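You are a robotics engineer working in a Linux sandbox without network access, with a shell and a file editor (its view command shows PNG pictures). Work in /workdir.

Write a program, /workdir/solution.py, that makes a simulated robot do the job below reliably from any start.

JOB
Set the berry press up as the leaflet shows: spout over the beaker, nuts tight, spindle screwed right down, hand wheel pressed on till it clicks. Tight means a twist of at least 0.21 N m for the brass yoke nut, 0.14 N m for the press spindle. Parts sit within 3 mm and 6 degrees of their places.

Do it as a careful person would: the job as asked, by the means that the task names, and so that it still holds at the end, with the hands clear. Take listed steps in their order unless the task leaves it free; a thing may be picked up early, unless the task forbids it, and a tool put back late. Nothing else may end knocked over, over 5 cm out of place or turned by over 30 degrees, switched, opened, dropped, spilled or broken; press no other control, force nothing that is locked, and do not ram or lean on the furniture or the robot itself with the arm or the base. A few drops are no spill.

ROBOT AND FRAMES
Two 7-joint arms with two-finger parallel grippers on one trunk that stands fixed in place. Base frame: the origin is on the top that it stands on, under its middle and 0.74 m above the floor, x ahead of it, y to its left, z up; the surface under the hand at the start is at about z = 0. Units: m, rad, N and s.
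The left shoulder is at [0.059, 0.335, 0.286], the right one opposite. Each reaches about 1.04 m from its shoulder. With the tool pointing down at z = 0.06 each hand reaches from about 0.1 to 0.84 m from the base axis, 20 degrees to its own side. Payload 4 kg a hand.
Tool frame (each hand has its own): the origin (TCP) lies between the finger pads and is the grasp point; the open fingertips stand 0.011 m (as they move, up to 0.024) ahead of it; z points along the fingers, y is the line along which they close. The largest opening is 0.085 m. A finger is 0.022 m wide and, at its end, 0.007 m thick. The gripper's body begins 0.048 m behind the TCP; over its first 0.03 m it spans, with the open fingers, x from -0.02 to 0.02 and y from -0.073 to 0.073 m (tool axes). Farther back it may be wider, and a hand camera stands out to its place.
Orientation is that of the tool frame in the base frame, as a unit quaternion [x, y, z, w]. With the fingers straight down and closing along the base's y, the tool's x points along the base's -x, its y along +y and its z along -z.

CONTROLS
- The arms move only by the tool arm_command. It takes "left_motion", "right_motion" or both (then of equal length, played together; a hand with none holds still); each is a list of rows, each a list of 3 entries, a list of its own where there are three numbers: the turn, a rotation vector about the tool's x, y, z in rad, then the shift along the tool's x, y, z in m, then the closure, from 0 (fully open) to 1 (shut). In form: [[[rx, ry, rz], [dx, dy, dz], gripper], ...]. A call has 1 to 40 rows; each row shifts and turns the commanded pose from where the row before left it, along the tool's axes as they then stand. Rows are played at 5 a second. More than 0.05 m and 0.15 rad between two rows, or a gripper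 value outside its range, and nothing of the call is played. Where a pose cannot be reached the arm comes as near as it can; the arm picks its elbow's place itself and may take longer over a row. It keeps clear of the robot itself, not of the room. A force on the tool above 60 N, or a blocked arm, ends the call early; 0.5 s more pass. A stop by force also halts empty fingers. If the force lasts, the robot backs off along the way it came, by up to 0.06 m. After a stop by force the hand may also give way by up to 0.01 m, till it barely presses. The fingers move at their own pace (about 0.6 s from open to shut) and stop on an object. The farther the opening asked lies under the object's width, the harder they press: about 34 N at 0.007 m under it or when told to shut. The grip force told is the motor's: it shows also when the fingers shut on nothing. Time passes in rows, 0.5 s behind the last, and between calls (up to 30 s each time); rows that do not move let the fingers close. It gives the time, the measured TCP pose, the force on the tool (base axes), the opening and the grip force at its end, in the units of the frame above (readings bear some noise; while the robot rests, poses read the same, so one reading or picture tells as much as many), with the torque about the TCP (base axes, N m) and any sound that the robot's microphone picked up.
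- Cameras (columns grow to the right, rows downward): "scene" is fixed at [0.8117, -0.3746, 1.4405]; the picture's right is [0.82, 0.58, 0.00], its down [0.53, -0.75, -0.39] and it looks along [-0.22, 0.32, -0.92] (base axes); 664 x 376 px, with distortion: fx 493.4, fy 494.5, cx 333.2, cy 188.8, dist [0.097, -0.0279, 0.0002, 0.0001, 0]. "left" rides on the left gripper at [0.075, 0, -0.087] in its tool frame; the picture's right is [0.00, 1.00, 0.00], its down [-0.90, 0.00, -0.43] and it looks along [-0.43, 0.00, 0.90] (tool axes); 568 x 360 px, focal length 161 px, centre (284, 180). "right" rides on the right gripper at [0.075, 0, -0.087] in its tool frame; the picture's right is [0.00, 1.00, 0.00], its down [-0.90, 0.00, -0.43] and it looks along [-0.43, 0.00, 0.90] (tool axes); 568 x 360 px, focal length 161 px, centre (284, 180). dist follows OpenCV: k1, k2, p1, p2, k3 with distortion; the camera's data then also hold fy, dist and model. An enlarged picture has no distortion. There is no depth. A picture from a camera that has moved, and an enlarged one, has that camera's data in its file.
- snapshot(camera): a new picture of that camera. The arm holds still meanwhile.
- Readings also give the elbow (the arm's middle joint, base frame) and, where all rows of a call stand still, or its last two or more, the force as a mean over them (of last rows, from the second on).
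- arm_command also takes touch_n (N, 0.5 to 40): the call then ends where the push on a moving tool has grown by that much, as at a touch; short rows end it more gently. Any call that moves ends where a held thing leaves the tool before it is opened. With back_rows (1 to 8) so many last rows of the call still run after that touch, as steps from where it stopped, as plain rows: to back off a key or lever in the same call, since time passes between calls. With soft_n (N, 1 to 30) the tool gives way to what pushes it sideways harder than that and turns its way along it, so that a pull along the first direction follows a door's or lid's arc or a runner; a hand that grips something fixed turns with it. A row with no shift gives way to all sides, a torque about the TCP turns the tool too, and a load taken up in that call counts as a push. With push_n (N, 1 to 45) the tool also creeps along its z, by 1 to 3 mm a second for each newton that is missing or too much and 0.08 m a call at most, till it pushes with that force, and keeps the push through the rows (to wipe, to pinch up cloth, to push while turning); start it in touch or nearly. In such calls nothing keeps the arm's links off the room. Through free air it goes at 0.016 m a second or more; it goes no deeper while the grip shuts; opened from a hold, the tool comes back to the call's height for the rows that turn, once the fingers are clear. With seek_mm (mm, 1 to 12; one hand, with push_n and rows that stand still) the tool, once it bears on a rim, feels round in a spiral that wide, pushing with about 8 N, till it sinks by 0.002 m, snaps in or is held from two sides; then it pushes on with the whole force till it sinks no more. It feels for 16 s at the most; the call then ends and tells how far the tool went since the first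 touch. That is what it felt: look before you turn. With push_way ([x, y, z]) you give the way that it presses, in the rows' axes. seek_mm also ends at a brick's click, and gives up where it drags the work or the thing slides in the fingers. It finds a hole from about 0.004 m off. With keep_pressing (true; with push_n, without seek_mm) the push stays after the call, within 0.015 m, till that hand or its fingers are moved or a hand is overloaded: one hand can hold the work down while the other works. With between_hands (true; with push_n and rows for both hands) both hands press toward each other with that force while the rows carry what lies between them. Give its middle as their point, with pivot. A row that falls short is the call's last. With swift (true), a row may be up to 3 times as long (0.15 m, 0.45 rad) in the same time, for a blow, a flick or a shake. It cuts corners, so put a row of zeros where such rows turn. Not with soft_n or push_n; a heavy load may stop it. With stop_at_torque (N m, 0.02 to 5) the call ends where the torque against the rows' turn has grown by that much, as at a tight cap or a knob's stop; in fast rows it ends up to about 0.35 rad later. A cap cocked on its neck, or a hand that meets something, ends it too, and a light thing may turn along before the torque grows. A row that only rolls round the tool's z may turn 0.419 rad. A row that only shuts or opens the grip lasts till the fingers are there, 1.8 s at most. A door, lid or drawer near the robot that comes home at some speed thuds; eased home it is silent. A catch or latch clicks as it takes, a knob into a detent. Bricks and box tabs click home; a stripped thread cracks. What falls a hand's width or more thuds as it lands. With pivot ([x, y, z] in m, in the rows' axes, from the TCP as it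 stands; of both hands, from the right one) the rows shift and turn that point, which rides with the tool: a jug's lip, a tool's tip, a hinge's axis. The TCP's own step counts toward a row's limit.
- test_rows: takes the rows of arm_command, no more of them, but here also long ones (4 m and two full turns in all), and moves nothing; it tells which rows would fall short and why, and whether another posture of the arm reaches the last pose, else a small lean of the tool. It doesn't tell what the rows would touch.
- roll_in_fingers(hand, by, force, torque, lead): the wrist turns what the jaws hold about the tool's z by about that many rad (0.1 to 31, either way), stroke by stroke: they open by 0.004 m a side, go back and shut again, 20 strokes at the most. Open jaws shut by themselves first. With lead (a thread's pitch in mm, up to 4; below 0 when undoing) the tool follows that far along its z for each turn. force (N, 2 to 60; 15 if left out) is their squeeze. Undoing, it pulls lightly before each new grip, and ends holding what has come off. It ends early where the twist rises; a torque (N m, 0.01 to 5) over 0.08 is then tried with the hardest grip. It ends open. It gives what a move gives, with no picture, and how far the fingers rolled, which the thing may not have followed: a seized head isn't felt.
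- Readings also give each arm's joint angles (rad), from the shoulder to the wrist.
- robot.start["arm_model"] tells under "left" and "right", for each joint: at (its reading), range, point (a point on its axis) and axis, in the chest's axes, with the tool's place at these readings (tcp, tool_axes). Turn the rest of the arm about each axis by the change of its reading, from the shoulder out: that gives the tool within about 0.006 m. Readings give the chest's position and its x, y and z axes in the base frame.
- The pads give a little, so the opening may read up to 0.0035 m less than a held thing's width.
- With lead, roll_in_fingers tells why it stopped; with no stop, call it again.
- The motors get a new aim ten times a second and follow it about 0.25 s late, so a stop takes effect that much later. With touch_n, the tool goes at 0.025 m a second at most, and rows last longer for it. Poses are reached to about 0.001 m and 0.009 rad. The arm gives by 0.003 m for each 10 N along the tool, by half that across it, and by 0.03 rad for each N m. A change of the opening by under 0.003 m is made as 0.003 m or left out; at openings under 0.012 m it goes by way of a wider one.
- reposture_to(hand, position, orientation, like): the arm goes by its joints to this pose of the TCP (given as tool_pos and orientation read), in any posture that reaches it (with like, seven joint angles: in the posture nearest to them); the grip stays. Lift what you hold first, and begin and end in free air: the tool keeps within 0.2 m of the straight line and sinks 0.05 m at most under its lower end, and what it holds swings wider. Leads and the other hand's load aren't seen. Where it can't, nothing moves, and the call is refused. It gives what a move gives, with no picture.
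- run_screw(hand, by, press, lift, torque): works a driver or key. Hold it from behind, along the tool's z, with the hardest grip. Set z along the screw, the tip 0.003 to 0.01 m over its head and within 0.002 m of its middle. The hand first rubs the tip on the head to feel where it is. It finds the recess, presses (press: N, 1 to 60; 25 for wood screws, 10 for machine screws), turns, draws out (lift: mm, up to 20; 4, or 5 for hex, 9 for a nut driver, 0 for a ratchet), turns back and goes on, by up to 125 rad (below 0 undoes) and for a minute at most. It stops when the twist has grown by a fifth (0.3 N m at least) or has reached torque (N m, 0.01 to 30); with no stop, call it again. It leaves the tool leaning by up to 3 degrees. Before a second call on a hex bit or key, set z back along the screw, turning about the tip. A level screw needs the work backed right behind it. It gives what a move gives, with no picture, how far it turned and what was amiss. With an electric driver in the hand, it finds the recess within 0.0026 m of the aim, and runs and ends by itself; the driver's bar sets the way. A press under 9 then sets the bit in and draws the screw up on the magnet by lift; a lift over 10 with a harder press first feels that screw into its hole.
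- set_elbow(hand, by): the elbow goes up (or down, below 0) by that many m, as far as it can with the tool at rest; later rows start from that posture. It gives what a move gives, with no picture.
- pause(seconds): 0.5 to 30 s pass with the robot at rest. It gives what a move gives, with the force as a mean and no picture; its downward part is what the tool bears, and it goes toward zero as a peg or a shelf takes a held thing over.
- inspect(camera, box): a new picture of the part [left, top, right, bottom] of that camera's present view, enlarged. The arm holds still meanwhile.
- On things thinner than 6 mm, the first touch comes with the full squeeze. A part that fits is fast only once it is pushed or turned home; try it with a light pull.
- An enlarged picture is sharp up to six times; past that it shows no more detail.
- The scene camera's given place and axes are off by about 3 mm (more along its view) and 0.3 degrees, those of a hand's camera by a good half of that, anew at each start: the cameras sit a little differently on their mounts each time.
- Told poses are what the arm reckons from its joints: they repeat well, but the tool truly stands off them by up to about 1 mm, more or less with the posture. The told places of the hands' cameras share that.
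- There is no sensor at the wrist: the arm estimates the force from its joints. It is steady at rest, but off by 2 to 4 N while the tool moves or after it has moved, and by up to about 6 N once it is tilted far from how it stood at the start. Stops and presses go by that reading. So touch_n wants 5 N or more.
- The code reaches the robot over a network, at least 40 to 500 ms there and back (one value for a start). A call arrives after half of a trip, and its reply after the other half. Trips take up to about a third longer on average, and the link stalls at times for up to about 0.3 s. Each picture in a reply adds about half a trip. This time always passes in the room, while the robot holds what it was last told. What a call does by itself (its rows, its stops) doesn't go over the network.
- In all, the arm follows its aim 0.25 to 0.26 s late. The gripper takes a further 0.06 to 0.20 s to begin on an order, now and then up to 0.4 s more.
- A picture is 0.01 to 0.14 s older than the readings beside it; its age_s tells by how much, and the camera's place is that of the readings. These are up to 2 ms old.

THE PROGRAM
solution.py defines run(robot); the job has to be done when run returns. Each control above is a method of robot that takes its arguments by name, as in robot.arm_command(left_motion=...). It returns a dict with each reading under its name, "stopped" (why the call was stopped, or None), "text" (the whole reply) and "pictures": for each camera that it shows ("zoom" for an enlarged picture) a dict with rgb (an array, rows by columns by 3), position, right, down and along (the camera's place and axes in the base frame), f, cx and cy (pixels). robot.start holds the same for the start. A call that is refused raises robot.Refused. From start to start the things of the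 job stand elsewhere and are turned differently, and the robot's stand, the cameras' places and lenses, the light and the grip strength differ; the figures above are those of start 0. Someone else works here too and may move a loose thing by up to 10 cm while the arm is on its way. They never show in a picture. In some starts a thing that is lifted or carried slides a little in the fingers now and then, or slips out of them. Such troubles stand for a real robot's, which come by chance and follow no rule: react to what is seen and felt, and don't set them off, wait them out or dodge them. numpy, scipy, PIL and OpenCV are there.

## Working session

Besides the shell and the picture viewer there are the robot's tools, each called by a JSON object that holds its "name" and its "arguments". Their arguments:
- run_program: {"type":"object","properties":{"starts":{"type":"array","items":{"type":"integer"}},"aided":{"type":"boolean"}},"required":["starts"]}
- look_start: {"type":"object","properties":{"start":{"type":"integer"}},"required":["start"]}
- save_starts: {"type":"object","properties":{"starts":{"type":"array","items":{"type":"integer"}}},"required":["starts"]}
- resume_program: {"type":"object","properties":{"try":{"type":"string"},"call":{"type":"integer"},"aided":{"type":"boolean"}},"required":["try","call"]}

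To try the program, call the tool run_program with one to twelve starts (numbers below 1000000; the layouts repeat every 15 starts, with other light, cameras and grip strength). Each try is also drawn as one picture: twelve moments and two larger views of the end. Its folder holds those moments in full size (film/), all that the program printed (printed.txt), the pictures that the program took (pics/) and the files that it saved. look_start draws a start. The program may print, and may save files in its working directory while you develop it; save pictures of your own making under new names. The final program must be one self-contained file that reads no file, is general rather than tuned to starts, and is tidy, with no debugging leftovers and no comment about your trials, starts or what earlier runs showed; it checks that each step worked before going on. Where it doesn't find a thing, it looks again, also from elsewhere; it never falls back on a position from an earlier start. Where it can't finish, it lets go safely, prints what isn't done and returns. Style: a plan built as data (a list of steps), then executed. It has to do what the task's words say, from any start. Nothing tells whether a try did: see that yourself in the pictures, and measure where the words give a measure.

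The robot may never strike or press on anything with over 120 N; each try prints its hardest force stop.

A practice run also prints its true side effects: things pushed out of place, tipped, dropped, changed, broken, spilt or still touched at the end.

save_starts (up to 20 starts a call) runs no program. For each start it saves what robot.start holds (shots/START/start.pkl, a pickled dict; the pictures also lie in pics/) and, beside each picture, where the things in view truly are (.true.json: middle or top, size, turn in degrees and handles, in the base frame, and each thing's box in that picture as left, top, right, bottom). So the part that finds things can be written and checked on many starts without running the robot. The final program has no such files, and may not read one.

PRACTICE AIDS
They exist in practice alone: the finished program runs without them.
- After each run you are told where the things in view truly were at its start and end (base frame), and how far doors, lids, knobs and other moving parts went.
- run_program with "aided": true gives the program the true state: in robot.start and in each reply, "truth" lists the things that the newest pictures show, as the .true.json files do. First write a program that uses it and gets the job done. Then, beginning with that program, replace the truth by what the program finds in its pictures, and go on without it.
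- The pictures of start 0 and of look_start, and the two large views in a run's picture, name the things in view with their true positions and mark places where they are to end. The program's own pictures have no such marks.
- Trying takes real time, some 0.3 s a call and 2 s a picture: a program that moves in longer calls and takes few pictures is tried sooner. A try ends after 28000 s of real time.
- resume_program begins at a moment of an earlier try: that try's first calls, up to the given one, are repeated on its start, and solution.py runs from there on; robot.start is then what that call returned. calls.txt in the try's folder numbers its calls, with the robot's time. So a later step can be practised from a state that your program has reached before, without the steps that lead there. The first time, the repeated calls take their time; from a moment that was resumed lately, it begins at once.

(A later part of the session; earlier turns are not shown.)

```bash
cd /workdir && ls && wc -l src/*
```

```text
dev
pics
runs
shots
solution.py
src
start0
  128 src/a_geometry.py
  198 src/b_vision.py
  303 src/c_parts.py
  321 src/d_arm.py
  147 src/e_survey.py
  202 src/f_room.py
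   78 src/g_measure.py
  258 src/h_job.py
  187 src/i_plan.py
 1822 total
```

```bash
cd /workdir && cat src/h_job.py src/i_plan.py
```

```text
# ---------------------------------------------------------------------------------------------
# The job: what is known of the table, and the skills that the steps are made of
# ---------------------------------------------------------------------------------------------

PARTS = {"frame": FRAME, "yoke": YOKE, "basket": BASKET, "wheel": WHEEL, "pan": PAN, "holder": HOLDER, "plate": PLATE,
         "block": BLOCK, "beaker": BEAKER, "first nut": NUT, "second nut": NUT, "spindle": SPINDLE}
SURVEY_SPOTS = [(0.24, 0.1), (0.4, 0.36), (0.55, 0.12), (0.82, 0.08)]


class Job:
    def __init__(self, robot):
        self.start = robot.start
        self.readings = dict(robot.start)
        self.arms = [Arm(robot, self.readings, name) for name in ("left", "right")]
        self.room = Room(self.arms)
        self.parts = {}
        self.free_ground = np.zeros((0, 3))
        self.barred = []
        self.doubted = []
        self.fixtures = []

    # Getting to know the table

    def get_ready(self):
        """Find the wall and the tall things before anything moves, then look the table over."""
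        pictures = self.start["pictures"]
        uncalibrated = [arm for arm in self.arms if not arm.calibrate(pictures[arm.name])]
        views = [arm.view(pictures[arm.name]) for arm in self.arms]
        survey = Survey(views + [View(pictures["scene"])])
        leaflet, _ = next(survey.candidates(LEAFLET, self.room.things, 1))
        frame, _ = next(survey.candidates(FRAME, self.room.things, 1))
        self.room.things += [Thing(LEAFLET, leaflet), Thing(WALL, survey.find_wall(leaflet))]
        self.fixtures = list(self.room.things)
        self.room.things.append(Thing(UNSEEN_FRAME, frame))
        for arm in self.arms:
            self.room.choose_rest(arm, frame)
        self.rest()
        for arm in uncalibrated:
            arm.calibrate(arm.call("snapshot", camera=arm.name)["pictures"][arm.name])
        self.survey(views)

    def rest(self, *arms):
        for arm in arms or sorted(self.arms, key=lambda arm: -norm(arm.present() - arm.rest)):
            if norm(arm.present() - arm.rest) > 0.02:
                self.room.travel(arm, arm.rest)
                arm.straighten()

    def survey(self, views=(), jitter=0.0):
        """Look the table over with both hands and find all that is still loose."""
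        views = list(views)
        for arm in self.arms:
            arm.set_fingers(FULL_OPENING, wait=False)
            for x, y in SURVEY_SPOTS:
                spot = np.array([x + jitter, arm.side * (y + jitter), 0.0])
                stances = self.room.viewpoints(arm, spot, 0.42)
                if stances and min(thing.distance(spot) for thing in self.fixtures) > 0.03:
                    self.room.travel(arm, stances[0][1])
                    views.append(arm.look())
            self.rest(arm)
        survey = Survey(views + [View(arm.call("snapshot", camera="scene")["pictures"]["scene"])])
        self.find_parts(survey)

    def find_parts(self, survey):
        found = list(self.fixtures)
        for name, kind in PARTS.items():
            thing = self.parts.setdefault(name, Thing(kind, np.eye(4)))
            if not thing.fitted:
                pose = survey.find(kind, found, [spot for other, spot in self.doubted if other is kind])
                views = survey.nearest(pose, kind.edges)
                if kind is FRAME:
                    pose = self.shift_frame(pose, views)
                elif kind is PAN and views:
                    pose, _ = fit_pan(views, Thing(PAN, pose), 0.003)
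                thing.pose, thing.examined = pose, False
                found.append(thing)
        self.room.things = self.fixtures + list(self.parts.values())
        spots = grid(np.arange(0.2, 0.8, 0.03), span(0.54, 0.03), [0])
        around = spots[:, None] + ring(0.08, 0, count=12)[:, :3]
        self.free_ground = spots[survey.share(GROUND, around).mean(1) > 0.6]

    def shift_frame(self, guess, views):
        """Measure the frame near a guess; what is fitted to it goes along."""
        pose = fit_standing(views, Thing(FRAME, guess), 0.004, base_edges, 0.05, sink=0.0)[0] if views else guess
        for thing in self.parts.values():
            if thing.fitted:
                thing.pose = pose @ inverse(self.parts["frame"].pose) @ thing.pose
        return pose

    def examine(self, thing):
        """Measure a thing, and the holder beside it, from two sides."""
        spot = thing.points().mean(0)
        arm, stances = min(((arm, self.room.viewpoints(arm, spot, 0.2)) for arm in self.arms),
                           key=lambda pair: pair[1][4][0] if len(pair[1]) > 4 else np.inf)
        if not stances:
            raise Trouble(f"no hand can look at the {thing.kind.name}")
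        eyes = (tool_pose([stance for _, stance in stances]) @ LENS)[:, :3, 3]
        pairs = np.add.outer(*[[cost for cost, _ in stances]] * 2) - 12 * np.minimum(norm(eyes[:, None] - eyes, axis=2), 0.13)
        holder = self.parts["holder"]
        near = norm(holder.pose[:3, 3] - spot) < 0.13
        points = np.vstack([thing.points(), holder.points()]) if near else thing.points()
        views = []
        arm.set_fingers(FULL_OPENING, wait=False)
        for index in np.unravel_index(pairs.argmin(), pairs.shape):
            self.room.travel(arm, stances[index][1])
            views.append(arm.look(points, 0.015))
        locate(views, thing, 0.014)
        thing.examined = True
        if near:
            pose, support = fit_standing(views, holder, 0.01, turn=0.15)
            holder.pose = pose if support > 0.4 else holder.pose
        self.rest(arm)

    def free_spots(self, thing, count=12):
        """Free places on the table for a thing, roomy and handy ones first."""
        spots = self.free_ground
        others = [other for other in self.room.things if other is not thing]
        room = np.min([other.distance(spots + [0, 0, z]) for other in others for z in (0.008, 0.08)], axis=0)
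        room -= max(thing.kind.radius, thing.kind.height / 2)
        reach = np.min([abs(norm(spots[:, :2] - arm.shoulder[:2], axis=1) - 0.48) for arm in self.arms], axis=0)
        merit = np.minimum(room, 0.08) - 0.15 * reach - 0.06 * norm(spots - thing.pose[:3, 3], axis=1)
        chosen = []
        for index in np.argsort(-merit):
            if room[index] > 0.02 and all(norm(spots[index] - spot) > 0.05 for spot in chosen):
                chosen.append(spots[index])
        return np.array(chosen[:count]).reshape(-1, 3)

    # Taking and letting go

    def hover(self, arm, grasp):
        arm.set_fingers(FULL_OPENING, wait=False)
        self.room.travel(arm, arm.within_reach(arm.stance(grasp @ at(z=-HOVER))))

    def take(self, way, thing):
        arm, grip = way.arm, way.grip
        self.barred.append(way.grasp(thing))
        self.hover(arm, way.grasp(thing))
        locate([arm.look(thing.points(), 0.02)], thing, 0.008 if thing.examined else 0.016)
        if self.room.costs(arm, way.grasp(thing)[None], grip.gap, self.room.obstacles(arm, thing), least=0)[0] == np.inf:
            raise Trouble(f"the {thing.kind.name} needs another grip")
        arm.set_fingers(grip.gap, wait=False)
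        arm.withdraw(way.grasp(thing) @ at(z=-0.035))
        locate([arm.look(thing.points(), 0.006)], thing, 0.004)
        arm.glide(way.grasp(thing), 0.004, slack=0.0006, touch_n=10)
        arm.set_fingers(0)
        arm.grip = grip
        if not arm.holds():
            raise Lost(f"the fingers missed the {thing.kind.name}")
        self.barred.pop()
        arm.load, arm.held, thing.fitted = thing, inverse(grip.pose), False
        arm.withdraw(raised(arm.pose, HOVER), 0.008)
        self.check_hold(arm)

    @staticmethod
    def check_hold(arm):
        if not arm.holds():
            raise Lost(f"the {arm.load.kind.name} slipped out of the fingers")

    @staticmethod
    def let_go(arm):
        arm.load = None
        arm.set_fingers(arm.opening + 0.011)
        arm.withdraw(arm.pose @ at(z=-0.05), 0.008)

    def lay_down(self, arm, goal):
        """Set what an arm holds on the table."""
        thing = arm.load
        self.room.travel(arm, arm.within_reach(arm.stance(raised(goal, HOVER) @ inverse(arm.held))))
        self.check_hold(arm)
        measure_load(arm, 0.01)
        arm.glide(raised(goal, 0.012) @ inverse(arm.held), 0.012)
        arm.sink(0.016)
        self.let_go(arm)
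        thing.pose, thing.examined = goal, False

    # Fitting a part to the press

    def peek(self, arm, over, base, mark):
        """Go beside the stance over a seat, and measure the seat past the load."""
        points = base.points(mark)
        turns = np.radians(np.arange(0, 360, 30))
        stances = over + np.array([[far * np.cos(turn), far * np.sin(turn), up, 0, 0, 0]
                                   for far in (0.04, 0.07, 0.1) for turn in turns for up in (0.0, 0.03, 0.07, 0.12)])
        poses = tool_pose(stances)
        rays = (poses @ arm.lens)[:, :3, 3] - points.mean(0)
        gap = self.room.clearance(placed(poses, self.room.outline(arm.opening, arm.load, arm.held)), self.room.obstacles(arm))
        merit = (arm.would_see(poses, points[::len(points) // 40 + 1]) - 1.5 * norm(rays, axis=1)
                 + rays[:, 2] / norm(rays, axis=1) - 0.5 * norm(stances - over, axis=1)
                 - 9 * (gap < 0.014) - 9 * (arm.ease(stances) < 0.002))
        for _ in range(2):
            best = merit.argmax()
            merit -= 0.5 * (norm(stances - stances[best], axis=1) < 0.06)
            self.room.travel(arm, stances[best])
            self.check_hold(arm)
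            view = arm.look(points, 0.01, [arm.load])
            wide = base.kind is FRAME and np.ptp(points, axis=0).max() > 0.1
            pose, support = fit_standing([view], base, 0.007, mark, 0.05 if wide else 0.0)
            if support >= base.kind.sure and measure_load(arm, 0.01):
                base.pose = raised(pose, base.pose[2, 3] - pose[2, 3])
                return
        raise Lost(f"the place for the {arm.load.kind.name} is not where it was")

    def stand_over(self, thing, grips, mark):
        """Bring a hand down to one of the grips on a part that is on the press."""
        for arm in sorted(self.arms, key=lambda arm: norm(arm.pose[:3, 3] - thing.pose[:3, 3])):
            planner = Planner(self.room, thing)
            costs = planner.costs(arm, thing.pose, grips)
            if costs.min() < np.inf:
                break
            self.rest(arm)
        else:
            raise Trouble(f"no hand can get at the {thing.kind.name}")
        grip, turn = np.unravel_index(costs.argmin(), costs.shape)
        grip, turn = grips[grip], planner.turns[turn]
        self.hover(arm, raised(thing.pose @ turn @ grip.pose, -0.04))
        pose, support = fit_standing([arm.look(thing.points(mark), 0.01)], thing, 0.005, mark)
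        if support < thing.kind.sure:
            raise Lost(f"the {thing.kind.name} is not where it was put")
        thing.pose = raised(pose, thing.pose[2, 3] - pose[2, 3])
        arm.set_fingers(grip.gap, wait=False)
        arm.withdraw(thing.pose @ turn @ grip.pose @ at(z=-0.025))
        arm.glide(thing.pose @ turn @ grip.pose, 0.004, slack=0.0005, touch_n=10)
        return arm

    def check_seat(self, arm, thing, seat, edges=None, play=0.0025):
        """Look whether a part that was let go sits where it should."""
        thing.pose = seat
        view = arm.look(thing.points(edges), 0.01)
        pose, support = fit_standing([view], thing, 0.005, edges, 0.0 if thing.kind.round else 0.15)
        error = inverse(seat) @ pose
        if support < thing.kind.sure:
            raise Lost(f"the {thing.kind.name} is not on its seat")
        thing.pose = raised(pose, seat[2, 3] - pose[2, 3])
        if norm(error[:2, 3]) > play or abs(yaw_of(error)) > 0.07:
            raise Trouble(f"the {thing.kind.name} sits askew")
        thing.fitted = True

    # When a step has gone wrong

    def free_hands(self):
        """Set down what a hand still holds, and bring both hands out of the way."""
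        for arm in self.arms:
            if arm.load and arm.holds():
                self.lay_down(arm, self.place_for_load(arm))
            elif arm.load or norm(arm.present() - arm.rest) > 0.02:
                self.let_go(arm)
        self.rest()

    def place_for_load(self, arm):
        thing = arm.load
        grip = replace(arm.grip, pose=inverse(arm.held))
        ground = at(x=-0.048) @ LYING if thing.kind is SPINDLE else np.eye(4)
        goals = np.array([at(*spot, yaw=yaw) @ ground for spot in self.free_spots(thing) for yaw in ALL_ROUND[::2]])
        costs = self.room.costs(arm, goals @ grip.pose, grip.gap, self.room.obstacles(arm), (0, 0.03), (0.03,))
        if costs.min() == np.inf:
            raise Trouble(f"there is no place to set the {thing.kind.name} down")
        return goals[(costs + 0.003 * np.arange(len(costs))).argmin()]


# ---------------------------------------------------------------------------------------------
# The steps and the plan
# ---------------------------------------------------------------------------------------------

ATTEMPTS = 6


@dataclass
class Put:
    """Fetch a part and set it on another, the base.

    mark: the base's edges that show the seat. x, y: the seat in the base's frame. height: of the
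    part's foot over the table once it sits. drop: how far it goes down after it could first touch.
    """
    words: str
    part: str
    base: str
    mark: object
    height: float
    drop: float
    x: float = 0.0
    y: float = 0.0
    check: object = None
    slack: float = 0.002

    def seat(self, job):
        base = job.parts[self.base].pose
        return at(*carry(base, [[self.x, self.y, 0]])[0, :2], self.height, yaw_of(base))

    def do(self, job):
        thing = job.parts[self.part]
        way = self.choose_way(job, thing)
        arm, turn = way.arm, inverse(self.seat(job)) @ way.goal
        job.take(way, thing)
        for _ in range(3):
            if self.lower(job, arm, turn):
                break
        else:
            raise Trouble(f"the {thing.kind.name} does not go into its place")
        job.let_go(arm)
        job.check_seat(arm, thing, self.seat(job) @ turn, self.check)

    def choose_way(self, job, thing):
        """A way from where the part is to its seat; where there is none, it is first laid somewhere handier."""
        for _ in range(3):
            job.rest()
            if thing.kind is SPINDLE and not thing.examined:
                job.examine(thing)
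            planner = Planner(job.room, thing)
            way = planner.direct(self.seat(job), self.drop + 0.012, job.barred)
            if way:
                return way
            way = planner.aside(self.seat(job), job.free_spots(thing), job.barred)
            if not way:
                break
            job.take(way, thing)
            job.lay_down(way.arm, way.goal)
        job.barred.clear()
        raise Trouble(f"no hand can bring the {thing.kind.name} to its place")

    def lower(self, job, arm, turn):
        """Set the load on its seat by sight and touch; tells whether it went all the way down."""
        def tool(above):
            return raised(self.seat(job) @ turn, above) @ inverse(arm.held)

        def over():
            return arm.within_reach(arm.stance(tool(self.drop + 0.012)))

        job.peek(arm, over(), job.parts[self.base], self.mark)
        job.room.travel(arm, over())
        job.check_hold(arm)
        if not measure_load(arm, 0.003):
            return False
        arm.glide(tool(self.drop + 0.004), 0.005, slack=0.0004)
        arm.sink(self.drop + 0.007)
        if arm.load.pose[2, 3] > self.height + self.slack:
            arm.bear_down(8, seek_mm=4)
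        job.check_hold(arm)
        if arm.load.pose[2, 3] > self.height + self.slack:
            arm.withdraw(raised(arm.pose, self.height + self.drop + 0.012 - arm.load.pose[2, 3]), 0.005)
            return False
        return True


@dataclass
class Screw:
    """Turn a part that sits on its thread until it is tight, at about the given height."""
    words: str
    part: str
    grips: list
    mark: object
    lead: float
    torque: float
    height: float

    def do(self, job):
        thing = job.parts[self.part]
        arm = job.stand_over(thing, self.grips, self.mark)
        above = arm.pose[2, 3] - thing.pose[2, 3]
        stopped = None
        while not stopped and thing.pose[2, 3] > self.height - 0.0025:
            reply = arm.call("roll_in_fingers", hand=arm.name, by=31, force=15, lead=self.lead, torque=self.torque)
            stopped = reply["stopped"]
            thing.pose = raised(thing.pose, arm.pose[2, 3] - above - thing.pose[2, 3])
        job.let_go(arm)
        if not stopped or "torque" not in stopped or thing.pose[2, 3] > self.height + 0.0025:
            raise Trouble(f"the {thing.kind.name} did not come tight")
        job.check_seat(arm, thing, raised(thing.pose, self.height - thing.pose[2, 3]), self.mark)


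@dataclass
class Press:
    """Push a part down with the shut fingers until it clicks."""
    words: str
    part: str
    forces: tuple

    def do(self, job):
        thing = job.parts[self.part]
        arm = job.stand_over(thing, pinches(thing.kind.height + 0.004, 0.0, 0.0, tilts=TILTS[:5]), None)
        arm.sink(0.008)
        for force in self.forces:
            heard = arm.bear_down(force, 10)["text"]
            if "snap" in heard or "click" in heard:
                break
        else:
            raise Trouble(f"the {thing.kind.name} did not click")
        job.let_go(arm)
        job.check_seat(arm, thing, thing.pose)


NUT_GRIPS = pinches(0.004, 0.0293, 0.044, tilts=TILTS[:3])
SPINDLE_GRIPS = pinches(0.076, 0.0276, 0.044, tilts=TILTS[:3])

PLAN = [
    Put("stand the beaker in its ring", "beaker", "frame", FRAME.edges, 0.015, 0.008, y=BEAKER_Y),
    Put("set the pan on the frame, spout over the beaker", "pan", "frame", FRAME.edges, 0.078, 0.008),
    Put("set the basket in the pan", "basket", "frame", post_edges, 0.089, 0.02, check=rim_of_basket),
    Put("lay the plate in the basket", "plate", "frame", post_edges, 0.139, 0.025, check=knob_edges),
    Put("set the block on the plate", "block", "frame", post_edges, 0.151, 0.016),
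    Put("set the yoke on the posts", "yoke", "frame", post_edges, 0.2, 0.032),
    Put("start the first nut", "first nut", "frame", yoke_end_edges(1), 0.2235, 0.008, x=POST_X),
    Screw("tighten the first nut", "first nut", NUT_GRIPS, NUT.edges, 1.25, 0.32, 0.216),
    Put("start the second nut", "second nut", "frame", yoke_end_edges(-1), 0.2235, 0.008, x=-POST_X),
    Screw("tighten the second nut", "second nut", NUT_GRIPS, NUT.edges, 1.25, 0.32, 0.216),
    Put("stand the spindle in the yoke", "spindle", "yoke", bush_edges, 0.195, 0.027, check=head_edges),
    Screw("screw the spindle right down", "spindle", SPINDLE_GRIPS, head_edges, 3.0, 0.22, 0.183),
    Put("set the hand wheel on the spindle", "wheel", "spindle", head_edges, 0.263, 0.016),
    Press("press the hand wheel on till it clicks", "wheel", (28, 36, 44)),
]


def carry_out(step, job):
    """Do a step; after a mishap, free the hands, look again where needed and try anew."""
    for attempt in range(1, ATTEMPTS + 1):
        try:
            job.barred = job.barred[-ATTEMPTS:]
            step.do(job)
            job.barred.clear()
            return
        except Trouble as trouble:
            print(f"  {trouble}")
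            if attempt == ATTEMPTS:
                raise
            thing = job.parts[step.part]
            job.free_hands()
            if isinstance(trouble, Lost):
                job.doubted.append((thing.kind, thing.pose[:3, 3]))
                job.survey(jitter=0.03 * (attempt % 3 - 1))


def run(robot):
    job = Job(robot)
    steps = list(PLAN)
    try:
        job.get_ready()
        while steps:
            carry_out(steps[0], job)
            print("done:", steps.pop(0).words)
    except (Trouble, robot.Refused) as trouble:
        print("stopped:", trouble)
    try:
        job.free_hands()
    except (Trouble, robot.Refused) as trouble:
        print("could not bring the hands clear:", trouble)
    for step in steps:
        print("NOT done:", step.words)
```

```bash
cd /workdir && cat src/a_geometry.py src/b_vision.py
```

```text
"""Set up the berry press as its leaflet shows.

PLAN, at the end of the file, lists the steps; run() carries them out. The parts are found by
their colours in a survey of the table, measured by their edges from close by, measured again in
the fingers, set down by touch and looked at once more before the next step begins.

A pose is a 4 x 4 matrix in the base frame. A part's origin is the foot of its axis, with z up.
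"""
import itertools
from dataclasses import dataclass, field, replace
from functools import cached_property

import cv2
import numpy as np
from scipy.ndimage import gaussian_filter1d
from scipy.spatial.transform import Rotation

UP = np.array([0.0, 0.0, 1.0])


class Trouble(Exception):
    """A step did not go as it should."""


class Lost(Trouble):
    """A thing is not where it was, so the table has to be looked over again."""


# ---------------------------------------------------------------------------------------------
# Geometry
# ---------------------------------------------------------------------------------------------

def rigid(six):
    """Pose(s) from a shift and a rotation vector."""
    six = np.asarray(six, float)
    flat = six.reshape(-1, 6)
    poses = np.tile(np.eye(4), (len(flat), 1, 1))
    poses[:, :3, :3] = Rotation.from_rotvec(flat[:, 3:]).as_matrix()
    poses[:, :3, 3] = flat[:, :3]
    return poses.reshape(six.shape[:-1] + (4, 4))


def at(x=0.0, y=0.0, z=0.0, yaw=0.0):
    return rigid([x, y, z, 0, 0, yaw])


def frame_from(x_axis, y_axis, z_axis, origin):
    return np.vstack([np.column_stack([x_axis, y_axis, z_axis, origin]), [0, 0, 0, 1]])


def pitched(angle):
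    return rigid([0, 0, 0, 0, angle, 0])


DOWN = np.diag([1.0, -1.0, -1.0, 1.0])
inverse = np.linalg.inv
norm = np.linalg.norm


def carry(pose, points):
    """Points given in the frame(s) of pose, in the outer frame."""
    return np.asarray(points, float) @ np.swapaxes(pose[..., :3, :3], -1, -2) + pose[..., None, :3, 3]


def raised(pose, height):
    return at(z=height) @ pose


def turn_of(pose):
    return Rotation.from_matrix(pose[..., :3, :3]).as_rotvec()


def yaw_of(pose):
    return np.arctan2(pose[..., 1, 0], pose[..., 0, 0])


def lean_of(pose):
    """Angle between the pose's z and the upright."""
    return float(np.arccos(np.clip(pose[2, 2], -1, 1)))


def wrap(angle):
    return (angle + np.pi) % (2 * np.pi) - np.pi


def span(half, step):
    count = int(round(half / step))
    return np.arange(-count, count + 1) * step


def grid(*axes):
    return np.stack(np.meshgrid(*axes, indexing="ij"), -1).reshape(-1, len(axes)).astype(float)


def lattice(**ranges):
    """Shifts and turns, as rows of six, from the values that some of x, y, z, rx, ry and rz are to take."""
    return grid(*[ranges.get(name, [0]) for name in ("x", "y", "z", "rx", "ry", "rz")])


def outside(*gaps):
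    """Signed distance to a solid, from the signed gaps to its faces."""
    gaps = np.array(gaps)
    return norm(np.maximum(gaps, 0), axis=0) + np.minimum(gaps.max(0), 0)


def drum(radius, z0, z1, x=0.0, y=0.0, bore=-1.0):
    """Signed distance to a cylinder, or a tube, along z."""
    def distance(p):
        r = np.hypot(p[..., 0] - x, p[..., 1] - y)
        return outside(np.maximum(r - radius, bore - r), np.maximum(z0 - p[..., 2], p[..., 2] - z1))
    return distance


def brick(x0, x1, y0, y1, z0, z1):
    """Signed distance to a box."""
    def distance(p):
        return outside(*np.moveaxis(np.maximum([x0, y0, z0] - p, p - [x1, y1, z1]), -1, 0))
    return distance


def rod(start, end, radius):
    """Signed distance to a rod with round ends."""
    def distance(p):
        share = np.clip((p - start) @ (end - start) / (norm(end - start) ** 2 + 1e-12), 0, 1)
        return norm(p - start - share[..., None] * (end - start), axis=-1) - radius
    return distance


# ---------------------------------------------------------------------------------------------
# Pictures, and fitting a part's edges to them
# ---------------------------------------------------------------------------------------------

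def ring(radius, z, x=0.0, y=0.0, count=48, arc=(0, 360)):
    """Edge points (place and direction) on a level circle."""
    a = np.radians(arc[0] + (arc[1] - arc[0]) * (np.arange(count) + 0.5) / count)
    return np.c_[x + radius * np.cos(a), y + radius * np.sin(a), z + 0 * a, -np.sin(a), np.cos(a), 0 * a]


def stroke(start, end, count=12):
    """Edge points on a straight line."""
    way = np.subtract(end, start)
    return np.c_[np.linspace(start, end, count), np.tile(way / norm(way), (count, 1))]


def border(x0, x1, y0, y1, z, step=0.005):
    """Edge points on a level rectangle."""
    corners = np.array([[x0, y0, z], [x1, y0, z], [x1, y1, z], [x0, y1, z], [x0, y0, z]])
    return np.vstack([stroke(a, b, int(norm(b - a) / step) + 3)[1:-1] for a, b in zip(corners, corners[1:])])


def facing(eye, radius, z, count=12):
    """Edge points on that arc of a level circle about z which faces eye."""
    middle = np.degrees(np.arctan2(eye[1], eye[0]))
    half = 0.85 * np.degrees(np.arccos(min(1.0, radius / np.hypot(eye[0], eye[1]))))
    return ring(radius, z, count=count if half > 35 else 0, arc=(middle - half, middle + half))


def flanks(eye, radius, z0, z1, count=10, x=0.0):
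    """Edge points on the outline of a cylinder along z, as it looks from eye."""
    off = np.arccos(min(1.0, radius / np.hypot(eye[0] - x, eye[1])))
    sides = np.arctan2(eye[1], eye[0] - x) + np.array([-off, off])
    return np.vstack([stroke([x + radius * np.cos(a), radius * np.sin(a), z0],
                             [x + radius * np.cos(a), radius * np.sin(a), z1], count if off > 0.6 else 0)
                      for a in sides])


def along(grain, ways):
    """How well a picture's grain runs along some unit directions (-1 to 1)."""
    return grain[..., 0] * (ways[..., 0] ** 2 - ways[..., 1] ** 2) + grain[..., 1] * 2 * ways[..., 0] * ways[..., 1]


class View:
    """A picture, with the pose of its camera (x right, y down, z ahead)."""

    def __init__(self, picture, camera=None, tool=None, opening=0.0, screens=()):
        self.rgb = np.asarray(picture["rgb"])
        self.focal = np.array([picture["f"], picture.get("fy", picture["f"])])
        self.centre = np.array([picture["cx"], picture["cy"]]) - 0.5
        self.bend = picture.get("dist", (0.0, 0.0))[:2]
        self.size = np.array(self.rgb.shape[1::-1])
        if camera is None:
            camera = frame_from(*[picture[k] for k in ("right", "down", "along", "position")])
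        self.camera, self.tool, self.opening, self.screens = camera, tool, opening, screens

    @cached_property
    def tones(self):
        return np.sqrt(self.rgb.astype(np.float32))

    @cached_property
    def grain(self):
        """At each pixel, the direction of the edge there, as the cosine and sine of twice its angle."""
        smooth = cv2.GaussianBlur(self.tones, (0, 0), 1.0)
        gx, gy = (cv2.Sobel(smooth, cv2.CV_32F, *order, scale=1 / 8) for order in ((1, 0), (0, 1)))
        power = (gx ** 2 + gy ** 2).sum(2) + 0.12 ** 2
        return np.dstack([(gy ** 2 - gx ** 2).sum(2), -2 * (gx * gy).sum(2)]) / power[..., None]

    def pixels(self, points):
        """Pixels of points given in the camera's frame."""
        plane = points[..., :2] / np.maximum(points[..., 2:], 1e-3)
        if self.bend[0]:
            r2 = np.minimum((plane ** 2).sum(-1, keepdims=True), 1.5)
            plane = plane * (1 + self.bend[0] * r2 + self.bend[1] * r2 ** 2)
        return self.centre + self.focal * plane

    def shows(self, points):
        """Which points (camera's frame) are in the picture and not behind the hand or a screen."""
        spots = self.pixels(points)
        seen = ((spots > 2) & (spots < self.size - 3)).all(-1)
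        if self.tool is not None:
            mount = inverse(self.tool) @ self.camera
            eye, rays = mount[:3, 3], points @ mount[:3, :3].T + 1e-9
            for low, high in hand_boxes(self.opening):
                first, last = (low - eye) / rays, (high - eye) / rays
                enter, leave = np.minimum(first, last).max(-1), np.maximum(first, last).min(-1)
                seen &= (enter > leave) | (enter > 1) | (leave < 0)
        for thing in self.screens:
            seen &= ~thing.hides(self.camera[:3, 3], carry(self.camera, points))
        return seen

    def sample(self, image, spots):
        """Values of an image at rows and columns of pixels; nothing beyond its border."""
        spots = np.clip(spots, -9, 9999).astype(np.float32)
        return cv2.remap(image, spots[..., 0], spots[..., 1], cv2.INTER_LINEAR)

    def outline(self, relative, edges):
        """Pixels and unit directions of edge points, for pose(s) relative to the camera."""
        spots = self.pixels(carry(relative, edges[:, :3]))
        ways = self.pixels(carry(relative, edges[:, :3] + 1e-3 * edges[:, 3:])) - spots
        return spots, ways / (norm(ways, axis=-1, keepdims=True) + 1e-9)

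    def agreement(self, relative, edges, blur):
        """For each of many poses, how well the picture's edges run along the model's (-1 to 1)."""
        depth = carry(relative[len(relative) // 2], edges[:, :3])[:, 2].mean()
        grain = cv2.GaussianBlur(self.grain, (0, 0), max(0.8, blur * self.focal[0] / depth))
        scores = []
        for chunk in np.array_split(relative, len(relative) // 2000 + 1):
            spots, ways = self.outline(chunk, edges)
            scores.append(along(self.sample(grain, spots), ways).mean(1))
        return np.concatenate(scores)

    def find_edges(self, relative, edges, reach):
        """The picture's edge near each model point: pixel, normal, metres a pixel, found or not."""
        spots, ways = self.outline(relative, edges)
        normals = ways[:, ::-1] * [1, -1]
        scale = carry(relative, edges[:, :3])[:, 2] / self.focal[0]
        wide = np.maximum(reach / scale, 1.5)
        steps = span(wide.max() + 3, 0.5)
        lines = spots[:, None] + steps[:, None] * normals[:, None]
        profile = sum(self.sample(self.tones, lines + side * ways[:, None]) for side in (-1.5, 0, 1.5))
        slope = norm(gaussian_filter1d(profile, 1.6, axis=1, order=1), axis=2)
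        before, here, after = slope[:, :-2], slope[:, 1:-1], slope[:, 2:]
        away = steps[1:-1] / wide[:, None]
        peak = (here >= before) & (here > after) & (here > 0.12) & (abs(away) < 1)
        best = (peak * np.sqrt(here) * (1 - 0.6 * away ** 2)).argmax(1)
        pick = np.arange(len(spots)), best
        fine = 0.25 * (before[pick] - after[pick]) / (before[pick] - 2 * here[pick] + after[pick] - 1e-9)
        spots = spots + (steps[1:-1][best] + np.clip(fine, -0.5, 0.5))[:, None] * normals
        grain = sum(self.sample(self.grain, (spots + side * ways)[None])[0] for side in (-2, 0, 2))
        return spots, normals, scale, peak[pick] & (along(grain, ways) > 0.7 * norm(grain, axis=1) + 0.1)


def visible_edges(view, relative, model):
    edges = model(inverse(relative)[:3, 3])
    return edges[view.shows(carry(relative, edges[:, :3]))]


def fit_edges(views, model, relatives, leeway, trials=None, reach=0.0012):
    """Fit the edges of a model to some views.

    relatives(x) gives the model's pose in each view's camera for the unknowns x, which are expected
    to lie within leeway of zero. The fit begins at the best few of the trials. Returns x and the share
    of the model's visible edges that the pictures bear out.
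    """
    trials = np.zeros((1, 6)) if trials is None else trials
    scores = np.zeros(len(trials))
    for view, first, many in zip(views, relatives(np.zeros(6)), relatives(trials)):
        edges = visible_edges(view, first, model)
        if len(edges) and len(trials) > 1:
            scores += view.agreement(many, edges[::len(edges) // 120 + 1], reach / 2)
    fits = []
    while len(fits) < 4 and scores.max() > -np.inf and not any(support > 0.8 for _, support in fits):
        start = trials[scores.argmax()]
        fits.append(settle(views, model, relatives, np.asarray(leeway, float), start.copy(), reach))
        scores[norm((trials - start) * [1, 1, 1, 0.06, 0.06, 0.06], axis=1) < 2 * reach] = -np.inf
    return fits[int(np.argmax([support - 0.02 * rank for rank, (_, support) in enumerate(fits)]))]


def settle(views, model, relatives, leeway, x, reach):
    """Draw the model's edges, from x on, to the nearest edges of the pictures."""
    free = np.flatnonzero(leeway)
    nudges = np.vstack([np.zeros(len(x)), 1e-5 * np.eye(len(x))[free]])
    support = 0.0
    for width in reach * np.array([1.3, 1.0, 0.7, 0.5, 0.4]):
        sets = [visible_edges(view, relative, model) for view, relative in zip(views, relatives(x))]
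        if min(len(edges) for edges in sets) < 10:
            return x, 0.0
        found = [view.find_edges(relative, edges, width)
                 for view, relative, edges in zip(views, relatives(x), sets)]
        for _ in range(4):
            rows, weights, good = [], [], []
            for view, many, edges, (spots, normals, scale, real) in zip(
                    views, relatives(x + nudges), sets, found):
                gaps = ((view.pixels(carry(many, edges[:, :3])) - spots) * normals).sum(-1) * scale
                slack = np.maximum(width / 3, 0.5 * scale)
                rows.append(gaps.T)
                weights.append(real / (1 + (gaps[0] / slack) ** 2) * 12 / len(edges) / 1.5e-4 ** 2)
                good.append(real & (abs(gaps[0]) < np.maximum(3e-4, 0.8 * scale)))
            rows, weights = np.vstack(rows), np.concatenate(weights)
            slopes = (rows[:, 1:] - rows[:, :1]) / 1e-5
            stiff = leeway[free] ** -2
            x[free] -= np.linalg.solve(slopes.T * weights @ slopes + np.diag(stiff),
                                       slopes.T * weights @ rows[:, 0] + stiff * x[free])
            support = float(np.concatenate(good).mean())
    return x, support


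def fit_pose(views, model, guess, leeway, trials=None, axes=None, reach=0.0012):
    """The pose near guess that the views bear out best; the unknowns are shifts and turns in axes."""
    axes = guess if axes is None else axes
    rest = inverse(axes) @ guess
    leads = [inverse(view.camera) @ axes for view in views]
    x, support = fit_edges(views, model, lambda x: [lead @ rigid(x) @ rest for lead in leads],
                           leeway, trials, reach)
    return axes @ rigid(x) @ rest, support
```

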